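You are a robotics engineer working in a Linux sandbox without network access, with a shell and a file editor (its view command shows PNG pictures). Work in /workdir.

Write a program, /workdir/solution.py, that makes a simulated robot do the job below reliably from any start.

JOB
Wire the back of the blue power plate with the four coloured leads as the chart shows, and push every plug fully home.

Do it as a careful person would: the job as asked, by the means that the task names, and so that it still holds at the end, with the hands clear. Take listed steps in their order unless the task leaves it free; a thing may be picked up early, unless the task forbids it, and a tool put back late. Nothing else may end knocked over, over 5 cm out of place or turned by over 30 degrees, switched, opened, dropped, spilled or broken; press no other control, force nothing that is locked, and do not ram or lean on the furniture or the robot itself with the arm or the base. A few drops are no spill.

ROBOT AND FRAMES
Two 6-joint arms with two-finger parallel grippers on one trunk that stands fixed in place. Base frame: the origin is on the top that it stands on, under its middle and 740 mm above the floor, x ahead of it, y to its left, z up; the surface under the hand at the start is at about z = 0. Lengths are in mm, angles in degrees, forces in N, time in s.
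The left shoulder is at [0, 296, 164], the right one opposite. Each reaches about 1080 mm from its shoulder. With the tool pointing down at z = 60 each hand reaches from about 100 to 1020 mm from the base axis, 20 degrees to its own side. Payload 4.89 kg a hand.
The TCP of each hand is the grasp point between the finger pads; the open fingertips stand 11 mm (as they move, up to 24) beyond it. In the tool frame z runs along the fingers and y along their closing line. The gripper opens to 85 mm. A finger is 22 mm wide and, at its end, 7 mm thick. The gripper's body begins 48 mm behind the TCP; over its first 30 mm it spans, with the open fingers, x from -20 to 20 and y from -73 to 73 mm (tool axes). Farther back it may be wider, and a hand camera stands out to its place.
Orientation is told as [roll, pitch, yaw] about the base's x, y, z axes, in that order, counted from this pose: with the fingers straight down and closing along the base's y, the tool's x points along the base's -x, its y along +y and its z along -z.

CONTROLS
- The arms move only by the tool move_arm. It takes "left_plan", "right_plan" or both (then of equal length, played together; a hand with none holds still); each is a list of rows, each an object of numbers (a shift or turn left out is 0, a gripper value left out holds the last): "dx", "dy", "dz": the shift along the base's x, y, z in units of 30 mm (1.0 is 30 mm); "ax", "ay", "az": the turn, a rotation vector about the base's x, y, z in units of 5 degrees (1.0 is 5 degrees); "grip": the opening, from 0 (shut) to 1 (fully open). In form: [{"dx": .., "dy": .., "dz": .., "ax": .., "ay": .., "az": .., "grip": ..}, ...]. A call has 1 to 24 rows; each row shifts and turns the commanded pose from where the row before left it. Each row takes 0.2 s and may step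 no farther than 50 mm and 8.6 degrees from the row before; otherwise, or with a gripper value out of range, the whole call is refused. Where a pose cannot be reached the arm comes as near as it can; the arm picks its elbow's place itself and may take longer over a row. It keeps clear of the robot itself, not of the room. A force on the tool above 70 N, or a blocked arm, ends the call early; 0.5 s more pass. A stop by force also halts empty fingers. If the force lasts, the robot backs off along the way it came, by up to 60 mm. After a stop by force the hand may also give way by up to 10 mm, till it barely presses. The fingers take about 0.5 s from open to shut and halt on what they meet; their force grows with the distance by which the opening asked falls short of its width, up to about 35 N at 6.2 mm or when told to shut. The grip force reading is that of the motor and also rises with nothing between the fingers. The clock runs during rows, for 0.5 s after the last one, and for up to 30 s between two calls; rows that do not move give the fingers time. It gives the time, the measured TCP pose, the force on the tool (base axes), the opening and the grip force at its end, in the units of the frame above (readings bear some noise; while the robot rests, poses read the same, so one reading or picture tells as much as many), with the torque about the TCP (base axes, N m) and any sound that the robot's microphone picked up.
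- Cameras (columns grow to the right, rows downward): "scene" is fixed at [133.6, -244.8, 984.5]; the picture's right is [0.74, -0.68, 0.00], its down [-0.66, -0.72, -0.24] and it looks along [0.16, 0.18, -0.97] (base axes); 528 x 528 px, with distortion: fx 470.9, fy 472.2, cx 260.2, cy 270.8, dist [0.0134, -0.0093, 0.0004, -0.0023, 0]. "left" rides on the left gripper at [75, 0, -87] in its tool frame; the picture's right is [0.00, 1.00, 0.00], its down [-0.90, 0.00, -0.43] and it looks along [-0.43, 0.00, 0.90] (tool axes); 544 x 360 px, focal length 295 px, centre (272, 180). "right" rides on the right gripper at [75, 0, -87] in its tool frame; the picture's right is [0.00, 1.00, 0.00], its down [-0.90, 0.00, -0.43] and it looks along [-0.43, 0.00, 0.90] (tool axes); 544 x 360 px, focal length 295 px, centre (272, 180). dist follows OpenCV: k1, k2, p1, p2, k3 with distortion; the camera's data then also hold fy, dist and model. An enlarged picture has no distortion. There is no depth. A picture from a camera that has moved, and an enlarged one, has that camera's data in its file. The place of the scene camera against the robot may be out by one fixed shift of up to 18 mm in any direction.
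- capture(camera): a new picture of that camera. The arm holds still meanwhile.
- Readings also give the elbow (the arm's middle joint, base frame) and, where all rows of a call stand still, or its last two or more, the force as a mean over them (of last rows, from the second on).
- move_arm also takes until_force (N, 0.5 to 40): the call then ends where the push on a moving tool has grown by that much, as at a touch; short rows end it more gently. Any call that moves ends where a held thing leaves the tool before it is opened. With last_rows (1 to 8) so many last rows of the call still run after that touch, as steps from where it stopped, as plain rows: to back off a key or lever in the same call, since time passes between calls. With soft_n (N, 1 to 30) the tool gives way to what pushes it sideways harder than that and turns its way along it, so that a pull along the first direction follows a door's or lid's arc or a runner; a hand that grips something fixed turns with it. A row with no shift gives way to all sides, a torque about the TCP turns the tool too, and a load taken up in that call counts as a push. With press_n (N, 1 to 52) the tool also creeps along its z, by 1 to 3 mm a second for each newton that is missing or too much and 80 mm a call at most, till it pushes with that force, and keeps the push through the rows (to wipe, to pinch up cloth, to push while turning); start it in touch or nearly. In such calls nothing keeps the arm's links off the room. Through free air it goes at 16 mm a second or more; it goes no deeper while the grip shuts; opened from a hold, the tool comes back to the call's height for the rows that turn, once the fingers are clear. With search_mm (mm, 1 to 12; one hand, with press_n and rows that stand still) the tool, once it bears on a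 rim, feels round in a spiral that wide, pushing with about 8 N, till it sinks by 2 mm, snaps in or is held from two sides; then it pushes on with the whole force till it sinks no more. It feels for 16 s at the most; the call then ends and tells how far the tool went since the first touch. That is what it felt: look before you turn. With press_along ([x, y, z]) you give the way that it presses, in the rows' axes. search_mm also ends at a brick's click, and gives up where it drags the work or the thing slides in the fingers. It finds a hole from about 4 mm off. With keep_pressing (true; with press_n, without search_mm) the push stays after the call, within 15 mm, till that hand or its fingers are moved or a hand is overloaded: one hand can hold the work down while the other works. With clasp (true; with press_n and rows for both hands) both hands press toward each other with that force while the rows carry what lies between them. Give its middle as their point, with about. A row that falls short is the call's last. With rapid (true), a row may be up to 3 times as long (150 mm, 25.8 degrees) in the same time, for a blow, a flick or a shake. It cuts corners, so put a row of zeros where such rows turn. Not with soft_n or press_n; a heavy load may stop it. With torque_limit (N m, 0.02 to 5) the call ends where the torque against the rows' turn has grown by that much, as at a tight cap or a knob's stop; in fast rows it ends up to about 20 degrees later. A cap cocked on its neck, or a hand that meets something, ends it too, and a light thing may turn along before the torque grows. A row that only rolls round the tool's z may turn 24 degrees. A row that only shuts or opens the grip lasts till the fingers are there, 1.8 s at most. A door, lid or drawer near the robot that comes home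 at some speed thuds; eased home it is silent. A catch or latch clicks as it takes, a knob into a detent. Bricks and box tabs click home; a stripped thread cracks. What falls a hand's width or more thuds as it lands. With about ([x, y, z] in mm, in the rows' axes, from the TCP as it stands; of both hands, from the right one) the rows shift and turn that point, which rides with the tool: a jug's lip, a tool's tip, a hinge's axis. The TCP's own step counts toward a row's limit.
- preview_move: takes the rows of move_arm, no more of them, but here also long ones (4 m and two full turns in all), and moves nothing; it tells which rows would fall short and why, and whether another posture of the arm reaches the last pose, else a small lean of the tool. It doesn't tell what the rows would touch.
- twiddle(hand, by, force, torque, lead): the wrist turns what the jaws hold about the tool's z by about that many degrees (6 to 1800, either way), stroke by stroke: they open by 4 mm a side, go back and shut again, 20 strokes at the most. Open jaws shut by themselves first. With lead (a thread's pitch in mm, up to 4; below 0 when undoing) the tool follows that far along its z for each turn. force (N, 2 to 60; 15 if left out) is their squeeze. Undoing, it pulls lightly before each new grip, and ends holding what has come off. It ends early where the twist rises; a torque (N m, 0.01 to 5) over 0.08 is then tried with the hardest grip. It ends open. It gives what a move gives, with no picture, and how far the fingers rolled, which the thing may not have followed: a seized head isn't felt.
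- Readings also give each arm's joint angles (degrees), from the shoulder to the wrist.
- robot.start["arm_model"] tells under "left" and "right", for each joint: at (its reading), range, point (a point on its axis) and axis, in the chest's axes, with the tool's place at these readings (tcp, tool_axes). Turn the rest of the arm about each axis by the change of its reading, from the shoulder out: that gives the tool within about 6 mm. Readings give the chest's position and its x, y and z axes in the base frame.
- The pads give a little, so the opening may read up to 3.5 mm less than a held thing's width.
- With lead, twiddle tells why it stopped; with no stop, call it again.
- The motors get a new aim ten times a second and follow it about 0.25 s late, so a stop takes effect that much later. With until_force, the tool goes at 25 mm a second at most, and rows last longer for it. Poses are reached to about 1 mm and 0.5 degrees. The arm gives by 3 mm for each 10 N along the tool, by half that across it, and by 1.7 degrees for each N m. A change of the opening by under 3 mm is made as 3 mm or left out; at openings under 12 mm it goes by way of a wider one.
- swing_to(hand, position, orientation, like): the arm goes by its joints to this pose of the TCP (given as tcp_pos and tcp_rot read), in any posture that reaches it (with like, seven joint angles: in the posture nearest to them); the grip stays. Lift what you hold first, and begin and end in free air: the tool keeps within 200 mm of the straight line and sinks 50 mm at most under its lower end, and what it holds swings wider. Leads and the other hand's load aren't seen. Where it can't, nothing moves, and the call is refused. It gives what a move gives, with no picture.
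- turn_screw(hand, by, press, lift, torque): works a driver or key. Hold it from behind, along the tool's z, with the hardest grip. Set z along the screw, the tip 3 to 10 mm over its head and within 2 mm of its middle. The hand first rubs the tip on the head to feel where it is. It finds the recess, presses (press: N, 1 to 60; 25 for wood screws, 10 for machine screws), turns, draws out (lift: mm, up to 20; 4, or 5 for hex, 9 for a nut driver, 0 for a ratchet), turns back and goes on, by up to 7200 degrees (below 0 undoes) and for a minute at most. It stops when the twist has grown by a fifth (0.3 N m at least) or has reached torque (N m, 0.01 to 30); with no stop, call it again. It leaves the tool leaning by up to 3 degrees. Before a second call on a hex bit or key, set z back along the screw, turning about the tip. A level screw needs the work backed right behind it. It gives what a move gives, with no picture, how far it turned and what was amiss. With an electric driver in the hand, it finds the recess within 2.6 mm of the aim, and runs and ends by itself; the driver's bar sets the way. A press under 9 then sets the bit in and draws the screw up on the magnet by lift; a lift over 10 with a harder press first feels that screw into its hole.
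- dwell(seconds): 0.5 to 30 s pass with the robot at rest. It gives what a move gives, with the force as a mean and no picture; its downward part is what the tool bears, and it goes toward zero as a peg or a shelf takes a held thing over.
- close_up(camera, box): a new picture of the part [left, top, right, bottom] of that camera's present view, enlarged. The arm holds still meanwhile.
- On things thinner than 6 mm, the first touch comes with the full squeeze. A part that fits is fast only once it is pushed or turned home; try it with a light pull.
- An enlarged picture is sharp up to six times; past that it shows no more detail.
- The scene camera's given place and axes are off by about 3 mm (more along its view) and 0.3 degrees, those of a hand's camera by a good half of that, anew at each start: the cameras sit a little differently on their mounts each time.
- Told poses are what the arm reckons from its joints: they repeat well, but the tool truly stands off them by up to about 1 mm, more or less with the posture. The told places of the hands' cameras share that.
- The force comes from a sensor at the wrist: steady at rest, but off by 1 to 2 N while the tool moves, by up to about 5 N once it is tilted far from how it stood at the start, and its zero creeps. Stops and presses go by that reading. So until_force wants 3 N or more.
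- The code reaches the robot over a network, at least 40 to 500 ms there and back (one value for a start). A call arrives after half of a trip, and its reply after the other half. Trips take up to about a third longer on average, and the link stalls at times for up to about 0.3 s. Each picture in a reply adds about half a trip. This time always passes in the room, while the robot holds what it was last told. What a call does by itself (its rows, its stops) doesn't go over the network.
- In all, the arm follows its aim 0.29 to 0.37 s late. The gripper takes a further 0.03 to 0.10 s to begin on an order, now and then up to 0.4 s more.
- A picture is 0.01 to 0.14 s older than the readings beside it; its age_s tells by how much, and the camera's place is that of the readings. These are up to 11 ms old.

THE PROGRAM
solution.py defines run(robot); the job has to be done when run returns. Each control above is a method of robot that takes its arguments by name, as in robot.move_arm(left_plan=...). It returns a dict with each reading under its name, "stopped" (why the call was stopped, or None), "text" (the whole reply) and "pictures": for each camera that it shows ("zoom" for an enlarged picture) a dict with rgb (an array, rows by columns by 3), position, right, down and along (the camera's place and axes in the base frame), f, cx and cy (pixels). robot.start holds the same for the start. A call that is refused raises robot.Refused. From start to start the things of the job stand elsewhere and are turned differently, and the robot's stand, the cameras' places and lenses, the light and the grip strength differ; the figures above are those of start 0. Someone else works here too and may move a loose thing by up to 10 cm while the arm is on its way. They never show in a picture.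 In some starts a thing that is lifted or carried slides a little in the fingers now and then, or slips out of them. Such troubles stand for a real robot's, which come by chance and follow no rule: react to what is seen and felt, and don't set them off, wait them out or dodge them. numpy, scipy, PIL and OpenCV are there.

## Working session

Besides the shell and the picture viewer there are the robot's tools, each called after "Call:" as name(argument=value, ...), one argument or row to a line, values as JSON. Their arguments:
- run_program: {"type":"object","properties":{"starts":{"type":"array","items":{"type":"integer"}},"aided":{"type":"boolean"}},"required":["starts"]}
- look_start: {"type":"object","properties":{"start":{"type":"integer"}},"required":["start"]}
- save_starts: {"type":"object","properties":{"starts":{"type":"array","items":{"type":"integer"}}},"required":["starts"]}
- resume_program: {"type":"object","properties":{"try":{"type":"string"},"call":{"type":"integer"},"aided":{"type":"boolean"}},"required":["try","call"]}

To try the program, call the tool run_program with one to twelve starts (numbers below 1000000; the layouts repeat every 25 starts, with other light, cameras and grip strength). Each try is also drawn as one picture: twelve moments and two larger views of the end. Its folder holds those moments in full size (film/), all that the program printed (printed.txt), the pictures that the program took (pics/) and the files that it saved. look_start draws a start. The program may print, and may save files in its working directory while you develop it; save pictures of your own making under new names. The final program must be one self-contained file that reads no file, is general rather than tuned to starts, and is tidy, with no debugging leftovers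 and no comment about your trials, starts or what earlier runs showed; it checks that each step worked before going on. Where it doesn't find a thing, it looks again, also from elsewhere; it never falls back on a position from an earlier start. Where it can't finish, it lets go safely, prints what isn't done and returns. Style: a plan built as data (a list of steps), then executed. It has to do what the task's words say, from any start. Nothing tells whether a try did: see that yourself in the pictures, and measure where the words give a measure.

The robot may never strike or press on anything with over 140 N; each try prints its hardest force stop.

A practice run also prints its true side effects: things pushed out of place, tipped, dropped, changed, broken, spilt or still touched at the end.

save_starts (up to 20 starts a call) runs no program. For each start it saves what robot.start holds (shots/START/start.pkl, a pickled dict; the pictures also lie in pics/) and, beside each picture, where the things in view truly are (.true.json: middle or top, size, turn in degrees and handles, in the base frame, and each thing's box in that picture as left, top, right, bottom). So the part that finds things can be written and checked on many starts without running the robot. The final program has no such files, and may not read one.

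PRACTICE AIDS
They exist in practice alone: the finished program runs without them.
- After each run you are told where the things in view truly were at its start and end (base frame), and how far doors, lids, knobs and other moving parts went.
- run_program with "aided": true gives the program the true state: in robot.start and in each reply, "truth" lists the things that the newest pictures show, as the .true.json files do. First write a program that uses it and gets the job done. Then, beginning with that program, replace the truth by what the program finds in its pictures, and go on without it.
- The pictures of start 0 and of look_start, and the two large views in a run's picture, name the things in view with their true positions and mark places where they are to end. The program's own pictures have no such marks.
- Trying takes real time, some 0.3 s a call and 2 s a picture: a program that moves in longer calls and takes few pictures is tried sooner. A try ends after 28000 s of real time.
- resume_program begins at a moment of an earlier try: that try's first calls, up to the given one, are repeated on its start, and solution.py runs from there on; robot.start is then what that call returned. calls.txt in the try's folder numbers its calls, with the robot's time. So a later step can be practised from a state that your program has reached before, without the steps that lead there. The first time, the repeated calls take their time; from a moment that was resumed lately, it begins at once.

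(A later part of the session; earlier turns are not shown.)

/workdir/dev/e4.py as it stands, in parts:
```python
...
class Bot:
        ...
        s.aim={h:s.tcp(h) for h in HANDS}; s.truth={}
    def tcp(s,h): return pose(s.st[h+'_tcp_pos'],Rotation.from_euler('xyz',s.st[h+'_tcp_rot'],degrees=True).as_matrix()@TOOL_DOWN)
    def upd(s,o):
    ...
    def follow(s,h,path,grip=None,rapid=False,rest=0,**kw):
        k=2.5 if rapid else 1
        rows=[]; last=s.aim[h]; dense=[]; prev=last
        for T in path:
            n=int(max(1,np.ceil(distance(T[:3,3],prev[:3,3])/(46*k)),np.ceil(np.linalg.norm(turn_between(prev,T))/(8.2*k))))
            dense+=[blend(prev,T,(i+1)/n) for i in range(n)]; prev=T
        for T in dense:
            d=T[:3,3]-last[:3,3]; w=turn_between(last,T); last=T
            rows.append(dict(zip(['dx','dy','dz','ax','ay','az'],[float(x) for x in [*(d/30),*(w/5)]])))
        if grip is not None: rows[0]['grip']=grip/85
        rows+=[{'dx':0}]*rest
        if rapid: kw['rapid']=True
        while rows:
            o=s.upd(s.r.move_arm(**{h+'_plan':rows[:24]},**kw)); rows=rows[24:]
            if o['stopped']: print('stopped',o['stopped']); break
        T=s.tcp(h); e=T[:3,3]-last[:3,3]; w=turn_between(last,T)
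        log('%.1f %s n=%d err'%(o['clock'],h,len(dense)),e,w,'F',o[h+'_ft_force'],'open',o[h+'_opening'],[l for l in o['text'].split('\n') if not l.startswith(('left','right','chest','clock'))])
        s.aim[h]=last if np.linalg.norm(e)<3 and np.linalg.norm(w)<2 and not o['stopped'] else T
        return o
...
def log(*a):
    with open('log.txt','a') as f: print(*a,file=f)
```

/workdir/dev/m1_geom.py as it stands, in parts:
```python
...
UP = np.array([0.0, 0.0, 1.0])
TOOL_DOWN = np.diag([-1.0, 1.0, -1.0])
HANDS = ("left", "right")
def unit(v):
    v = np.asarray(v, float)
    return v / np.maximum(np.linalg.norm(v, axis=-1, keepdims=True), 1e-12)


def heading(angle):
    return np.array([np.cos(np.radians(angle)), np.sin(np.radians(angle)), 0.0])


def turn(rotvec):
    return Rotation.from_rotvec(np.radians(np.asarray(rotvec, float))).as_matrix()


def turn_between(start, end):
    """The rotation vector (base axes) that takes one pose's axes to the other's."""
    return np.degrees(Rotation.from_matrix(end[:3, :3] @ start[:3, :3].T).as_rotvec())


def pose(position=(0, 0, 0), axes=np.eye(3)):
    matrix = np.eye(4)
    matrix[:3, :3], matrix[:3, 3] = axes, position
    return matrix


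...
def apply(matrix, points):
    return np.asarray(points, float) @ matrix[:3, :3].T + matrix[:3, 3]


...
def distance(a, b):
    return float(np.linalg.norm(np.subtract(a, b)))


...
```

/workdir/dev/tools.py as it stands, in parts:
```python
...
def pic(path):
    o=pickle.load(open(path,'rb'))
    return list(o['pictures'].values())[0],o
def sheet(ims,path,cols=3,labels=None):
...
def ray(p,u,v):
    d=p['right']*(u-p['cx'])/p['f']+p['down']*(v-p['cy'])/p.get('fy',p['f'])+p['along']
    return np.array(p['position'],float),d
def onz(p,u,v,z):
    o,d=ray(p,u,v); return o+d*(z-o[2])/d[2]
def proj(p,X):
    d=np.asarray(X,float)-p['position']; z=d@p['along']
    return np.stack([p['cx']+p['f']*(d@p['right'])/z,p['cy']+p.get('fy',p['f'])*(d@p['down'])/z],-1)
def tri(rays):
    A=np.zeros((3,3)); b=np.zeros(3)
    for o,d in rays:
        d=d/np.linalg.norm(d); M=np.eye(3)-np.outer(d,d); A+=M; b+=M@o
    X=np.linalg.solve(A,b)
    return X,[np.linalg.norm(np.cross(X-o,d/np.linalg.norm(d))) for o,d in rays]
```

View /workdir/v/t.png

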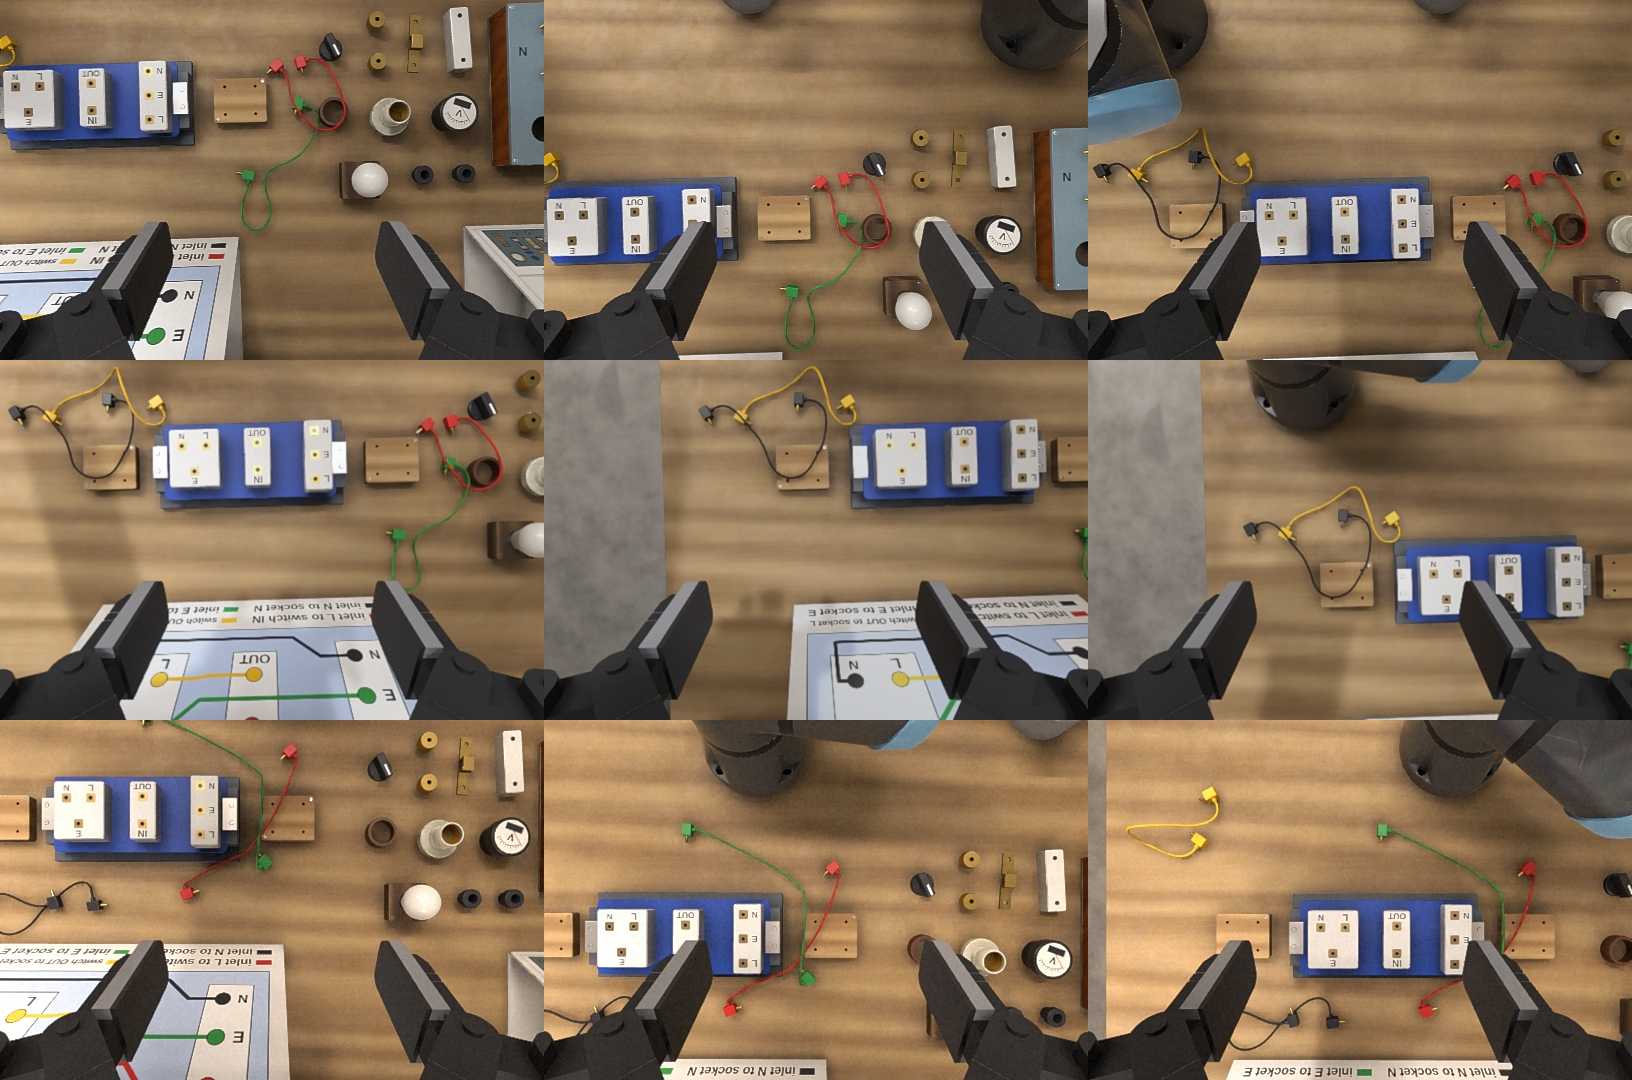

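```bash
cd /workdir/dev; python3 -c "
from tools import *
import glob
fs=sorted(glob.glob('../runs/007_start17/r*.pkl'))
sheet([pic(f)[0]['rgb'] for f in fs],'../v/t.png',3,[f[-6:] for f in fs])
fs=sorted(glob.glob('../runs/006_start*/p*black*.pkl'))
ims=[cv2.resize(pic(f)[0]['rgb'][30:330,122:422],(200,200),interpolation=cv2.INTER_AREA) for f in fs]
fs2=sorted(glob.glob('../runs/006_start*/p*_[yrg]*_0.pkl'))[::2]
ims+=[cv2.resize(pic(f)[0]['rgb'][30:330,122:422],(200,200),interpolation=cv2.INTER_AREA) for f in fs2]
sheet(ims[:40],'../v/t2.png',8,[f.split('start')[1][:-4] for f in fs+fs2])
"
```

```text
(no output)
```

View /workdir/v/t.png

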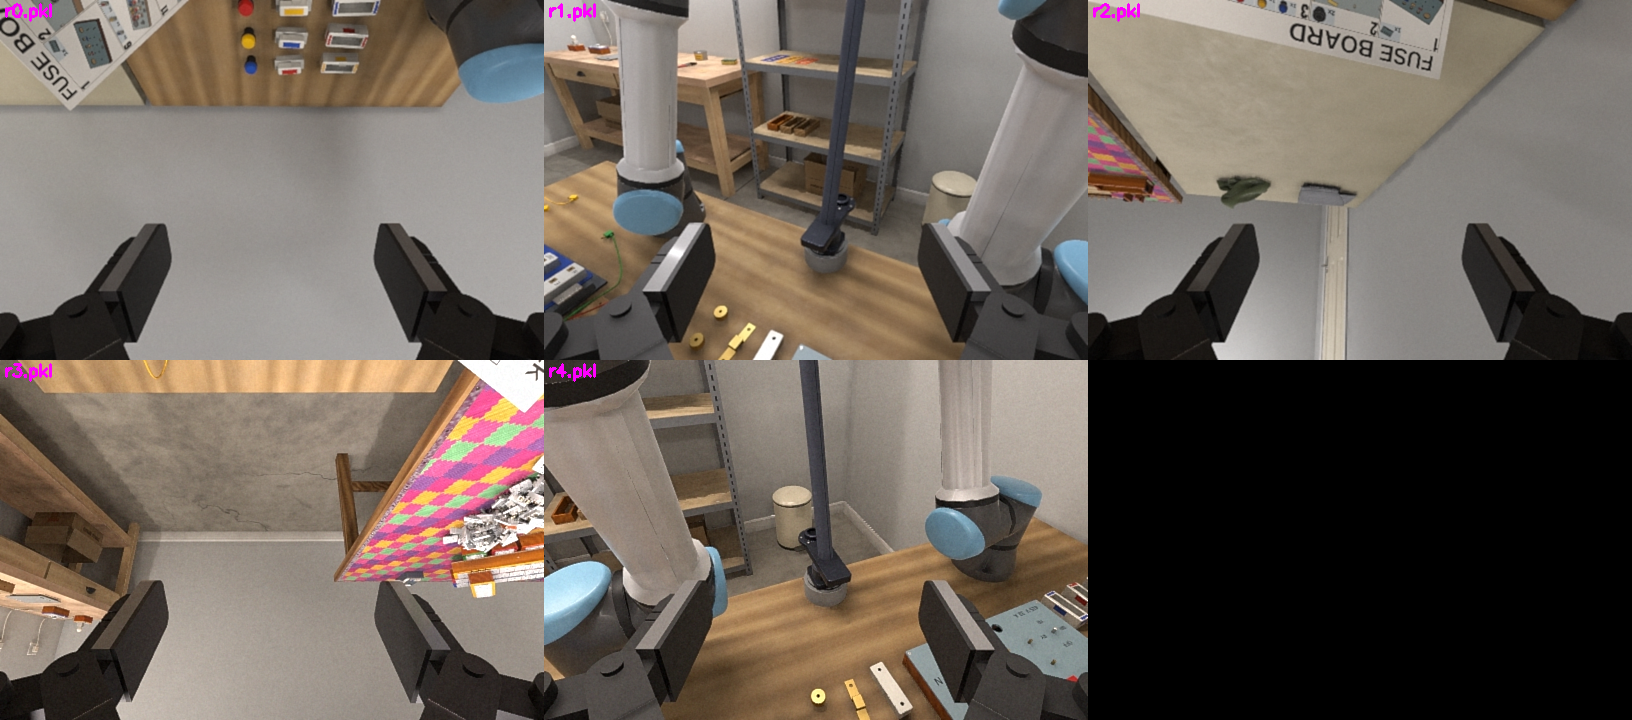

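View /workdir/v/t2.png

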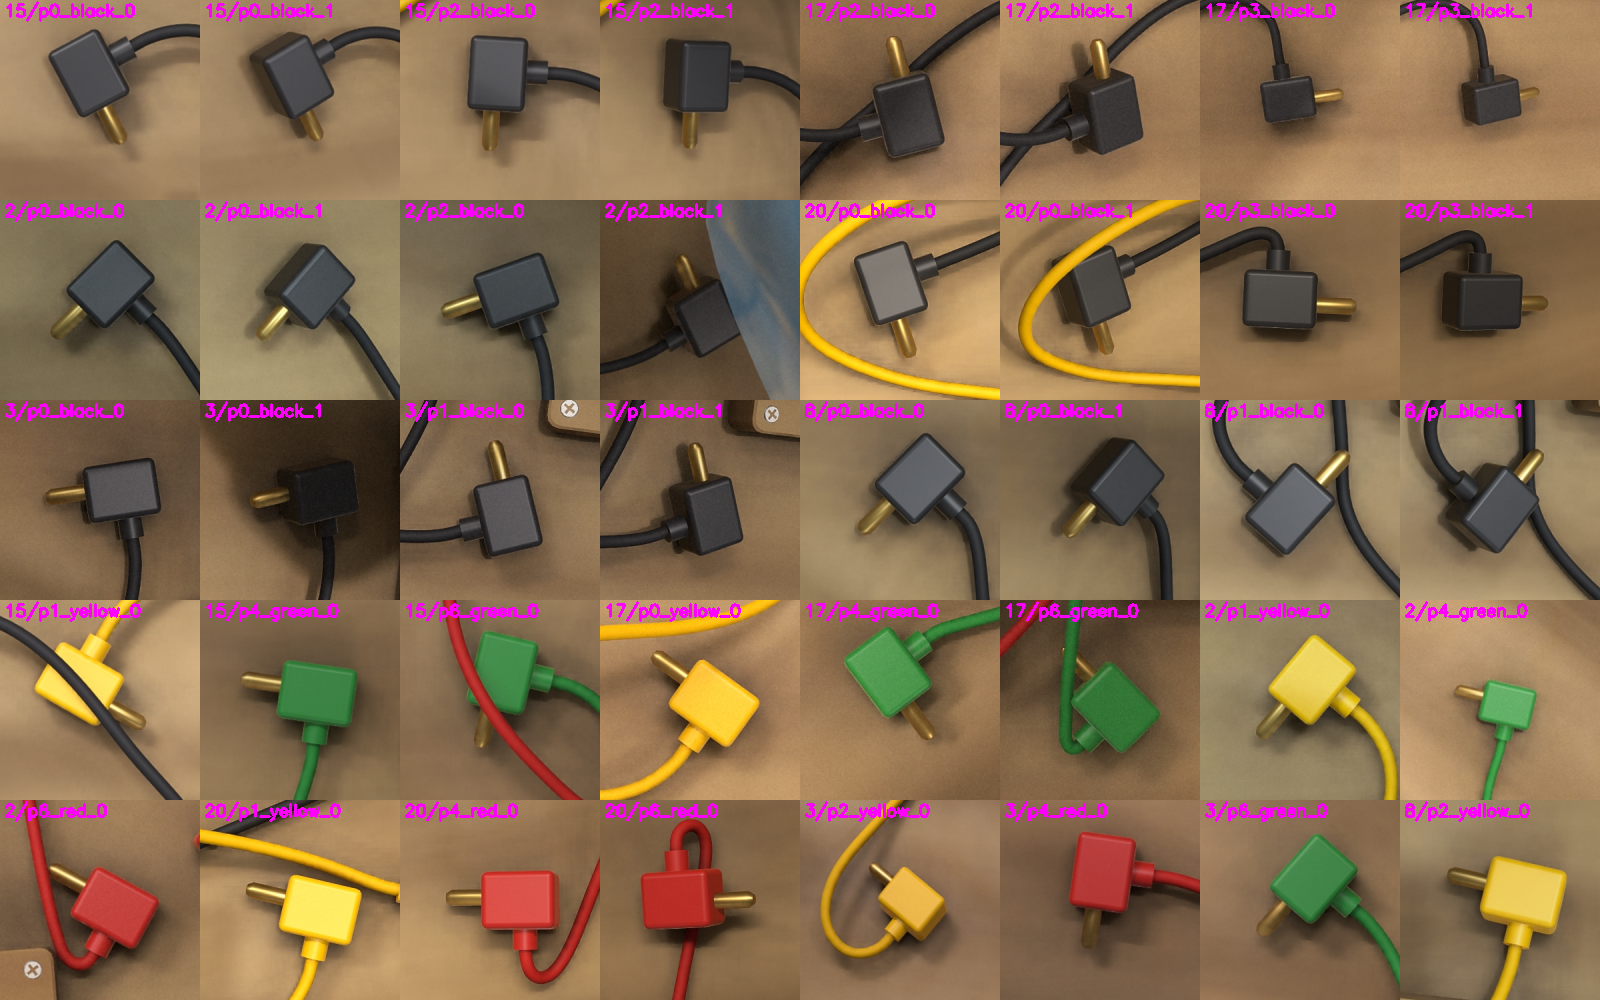

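```bash
cd /workdir/dev; python3 -c "
from tools import *
import glob
np.set_printoptions(precision=2,suppress=True,linewidth=200)
for s in (2,3,8,15,17,20):
  out={}
  for f in sorted(glob.glob(f'../runs/006_start{s}/*.pkl')):
    if 'truth' in f: continue
    p,o=pic(f); h=min(['left','right'],key=lambda h:np.linalg.norm(np.array(o['st'][h+'_tcp_pos'])-p['position']))
    im=p['rgb'].astype(float)+2
    rb=np.log(im[...,0]/im[...,2]); rg=np.log(im[...,0]/im[...,1])
    if '/s' in f[-8:]:
      w=(im.min(2)>150)&(rb<0.3)&(rb>-0.15)&(im.max(2)<252)
      out.setdefault(h+' survey',[]).append('%.2f/%.2f(w%.2f/%.2f)'%(np.median(rb[:220]),np.median(rg[:220]),np.median(rb[w]),np.median(rg[w])))
    else: out.setdefault(h+' zoom',[]).append('%.2f/%.2f'%(np.median(rb),np.median(rg)))
  for k,v in sorted(out.items()): print(s,k,' '.join(v[:8]))
# trunk
p1,_=pic('../runs/007_start17/r1.pkl'); p4,_=pic('../runs/007_start17/r4.pkl')
print('base',onz(p1,281,260,0),onz(p4,282,232,0),onz(p1,261,258,10),onz(p1,303,258,10))
for nm,a,b in [('tip',(270,238),(294,215)),('ring',(300,200),(264,175))]: print(nm,tri([ray(p1,*a),ray(p4,*b)]))
# pole as intersection of two planes
def plane(p,a,b): o,d1=ray(p,*a); _,d2=ray(p,*b); n=np.cross(d1,d2); return n,n@o
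n1,c1=plane(p1,(287,205),(311,5)); n2,c2=plane(p4,(281,190),(266,5))
for z in (100,200,400,600): print(z,np.linalg.solve([n1[:2],n2[:2]],[c1-n1[2]*z,c2-n2[2]*z]))
p0,_=pic('../runs/007_start17/r0.pkl'); print('wall',onz(p0,272,106,0),onz(p0,440,106,0))
p3,_=pic('../runs/007_start17/r3.pkl'); print('table end',onz(p3,272,32,0),onz(p3,45,32,0),onz(p3,432,32,0))
"
```

```text
2 left survey 0.56/0.23(w0.08/0.05) 0.56/0.23(w0.10/0.05) 0.56/0.22(w0.09/0.05)
2 left zoom 0.54/0.21 0.57/0.24 0.57/0.24 0.52/0.21 0.59/0.23 0.54/0.21 0.60/0.23 0.57/0.24
2 right survey 0.39/0.11(w-0.06/-0.06) 0.35/0.10(w-0.07/-0.06) 0.37/0.11(w-0.07/-0.06)
2 right zoom 0.39/0.10 0.40/0.10 0.40/0.11 0.42/0.12 0.40/0.12
3 left survey 0.54/0.24(w0.07/0.05) 0.53/0.24(w0.05/0.05) 0.53/0.24(w0.05/0.05) 0.54/0.24(w0.06/0.05)
3 left zoom 0.51/0.24 0.51/0.24 0.55/0.25 0.57/0.25 0.54/0.25 0.57/0.26 0.54/0.25 0.57/0.26
3 right survey 0.50/0.20(w0.06/0.03) 0.19/0.10(w0.08/0.04)
3 right zoom 0.55/0.23 0.60/0.24 0.52/0.21 0.54/0.22
8 left survey 0.51/0.19(w0.04/0.01) 0.52/0.19(w0.03/0.00) 0.51/0.18(w0.03/0.01)
8 left zoom -0.40/-0.26 0.49/0.18 0.55/0.21 0.48/0.17 0.50/0.18 0.51/0.18 0.53/0.19 0.50/0.18
8 right survey 0.49/0.17(w0.02/-0.01) 0.42/0.14(w-0.00/-0.02) 0.44/0.14(w0.01/-0.01)
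8 right zoom 0.46/0.16 0.46/0.16 0.41/0.14 0.42/0.14 0.47/0.16
15 left survey 0.52/0.20(w0.05/0.02) 0.51/0.20(w0.05/0.02) 0.52/0.20(w0.04/0.02)
15 right survey 0.50/0.20(w0.03/0.01) 0.46/0.18(w0.01/0.00) 0.49/0.19(w0.03/0.02)
15 right zoom 0.48/0.18 0.49/0.19 0.49/0.19 0.51/0.19 0.50/0.19 0.52/0.20 0.52/0.20 0.53/0.22
17 left zoom -0.41/-0.25
17 right survey 0.61/0.25(w0.14/0.07) 0.61/0.25(w0.17/0.08) 0.59/0.24(w0.14/0.07) 0.60/0.24(w0.13/0.06) 0.53/0.21(w0.09/0.05) 0.57/0.22(w0.12/0.06)
17 right zoom 0.61/0.25 0.60/0.24 0.62/0.25 0.62/0.25 0.58/0.25 0.58/0.24 0.59/0.25 0.59/0.24
20 left survey 0.61/0.25(w0.11/0.05) 0.60/0.24(w0.12/0.06) 0.60/0.24(w0.12/0.05) 0.61/0.24(w0.10/0.04)
20 right survey 0.57/0.21(w0.12/0.05) 0.60/0.23(w0.13/0.05)
20 right zoom 0.60/0.22 0.62/0.22 0.61/0.23 0.62/0.23 0.60/0.23 0.63/0.24 0.61/0.24 0.64/0.25
base [7.91 5.64 0.  ] [1.79 4.49 0.  ] [ 31.61 -34.11  10.  ] [-11.78  51.9   10.  ]
tip (array([ 60.49,   2.97, 109.34]), [np.float64(1.4186823486759785), np.float64(1.4186823486759943)])
ring (array([-106.6 ,    1.32,   96.41]), [np.float64(0.15469195371022076), np.float64(0.15469195371019628)])
100 [-7.17  5.56]
200 [-27.94   4.89]
400 [-69.5    3.54]
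600 [-111.06    2.19]
wall [401.88 758.94   0.  ] [-60.58 757.78   0.  ]
table end [ 400.7  -923.61    0.  ] [ -60.79 -924.05    0.  ] [ 726.08 -923.31    0.  ]
```

```bash
cd /workdir; ls dev runs; cd dev; python3 -c "
from tools import *
import glob
np.set_printoptions(precision=2,suppress=True,linewidth=200)
# log-chroma of plug centres (relative to table) in zoom pictures
res={}
for f in sorted(glob.glob('../runs/006_start*/p*.pkl')):
    p,o=pic(f); im=cv2.GaussianBlur(p['rgb'],(0,0),1.5).astype(float)+4
    L=np.log(im); ch=np.dstack([L[...,0]-L[...,1],L[...,1]-L[...,2]])
    t=np.median(ch.reshape(-1,2),0)
    if t[0]<0: continue
    u,v=proj(p,o['target']).astype(int)
    r=int(3*p['f']/250)
    c=ch[v-r:v+r,u-r:u+r].reshape(-1,2)-t+[0.175,0.29]
    val=im[v-r:v+r,u-r:u+r].max(2).mean()/np.median(im.max(2))
    res.setdefault(f.split('_')[-2],[]).append([*np.median(c,0),val])
for k,v in res.items():
    v=np.array(v); print(k,len(v)); print(np.percentile(v,[0,5,50,95,100],axis=0).T)
"
```

```text
dev:
base.py
e1.py
e2.py
e3.py
e4.py
e4run.py
e5run.py
m1_geom.py
m2_arm.py
t_kin.py
tools.py

runs:
003_start0
004_start0
005_start0
006_start15
006_start17
006_start2
006_start20
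006_start3
006_start8
007_start17
black 24
[[-0.02 -0.01  0.    0.02  0.09]
 [-0.06 -0.05 -0.03  0.    0.06]
 [ 0.35  0.36  0.5   0.71  0.72]]
yellow 23
[[0.03 0.03 0.17 0.21 0.22]
 [0.51 0.7  0.99 1.43 1.52]
 [0.7  0.93 1.53 1.7  1.74]]
green 24
[[-0.97 -0.95 -0.83 -0.45  1.05]
 [ 0.29  0.37  0.63  0.71  0.72]
 [ 0.84  0.9   1.    1.17  1.3 ]]
red 23
[[ 0.91  0.93  1.16  1.27  1.28]
 [-0.    0.    0.04  0.07  0.08]
 [ 1.07  1.12  1.32  1.49  1.53]]
```

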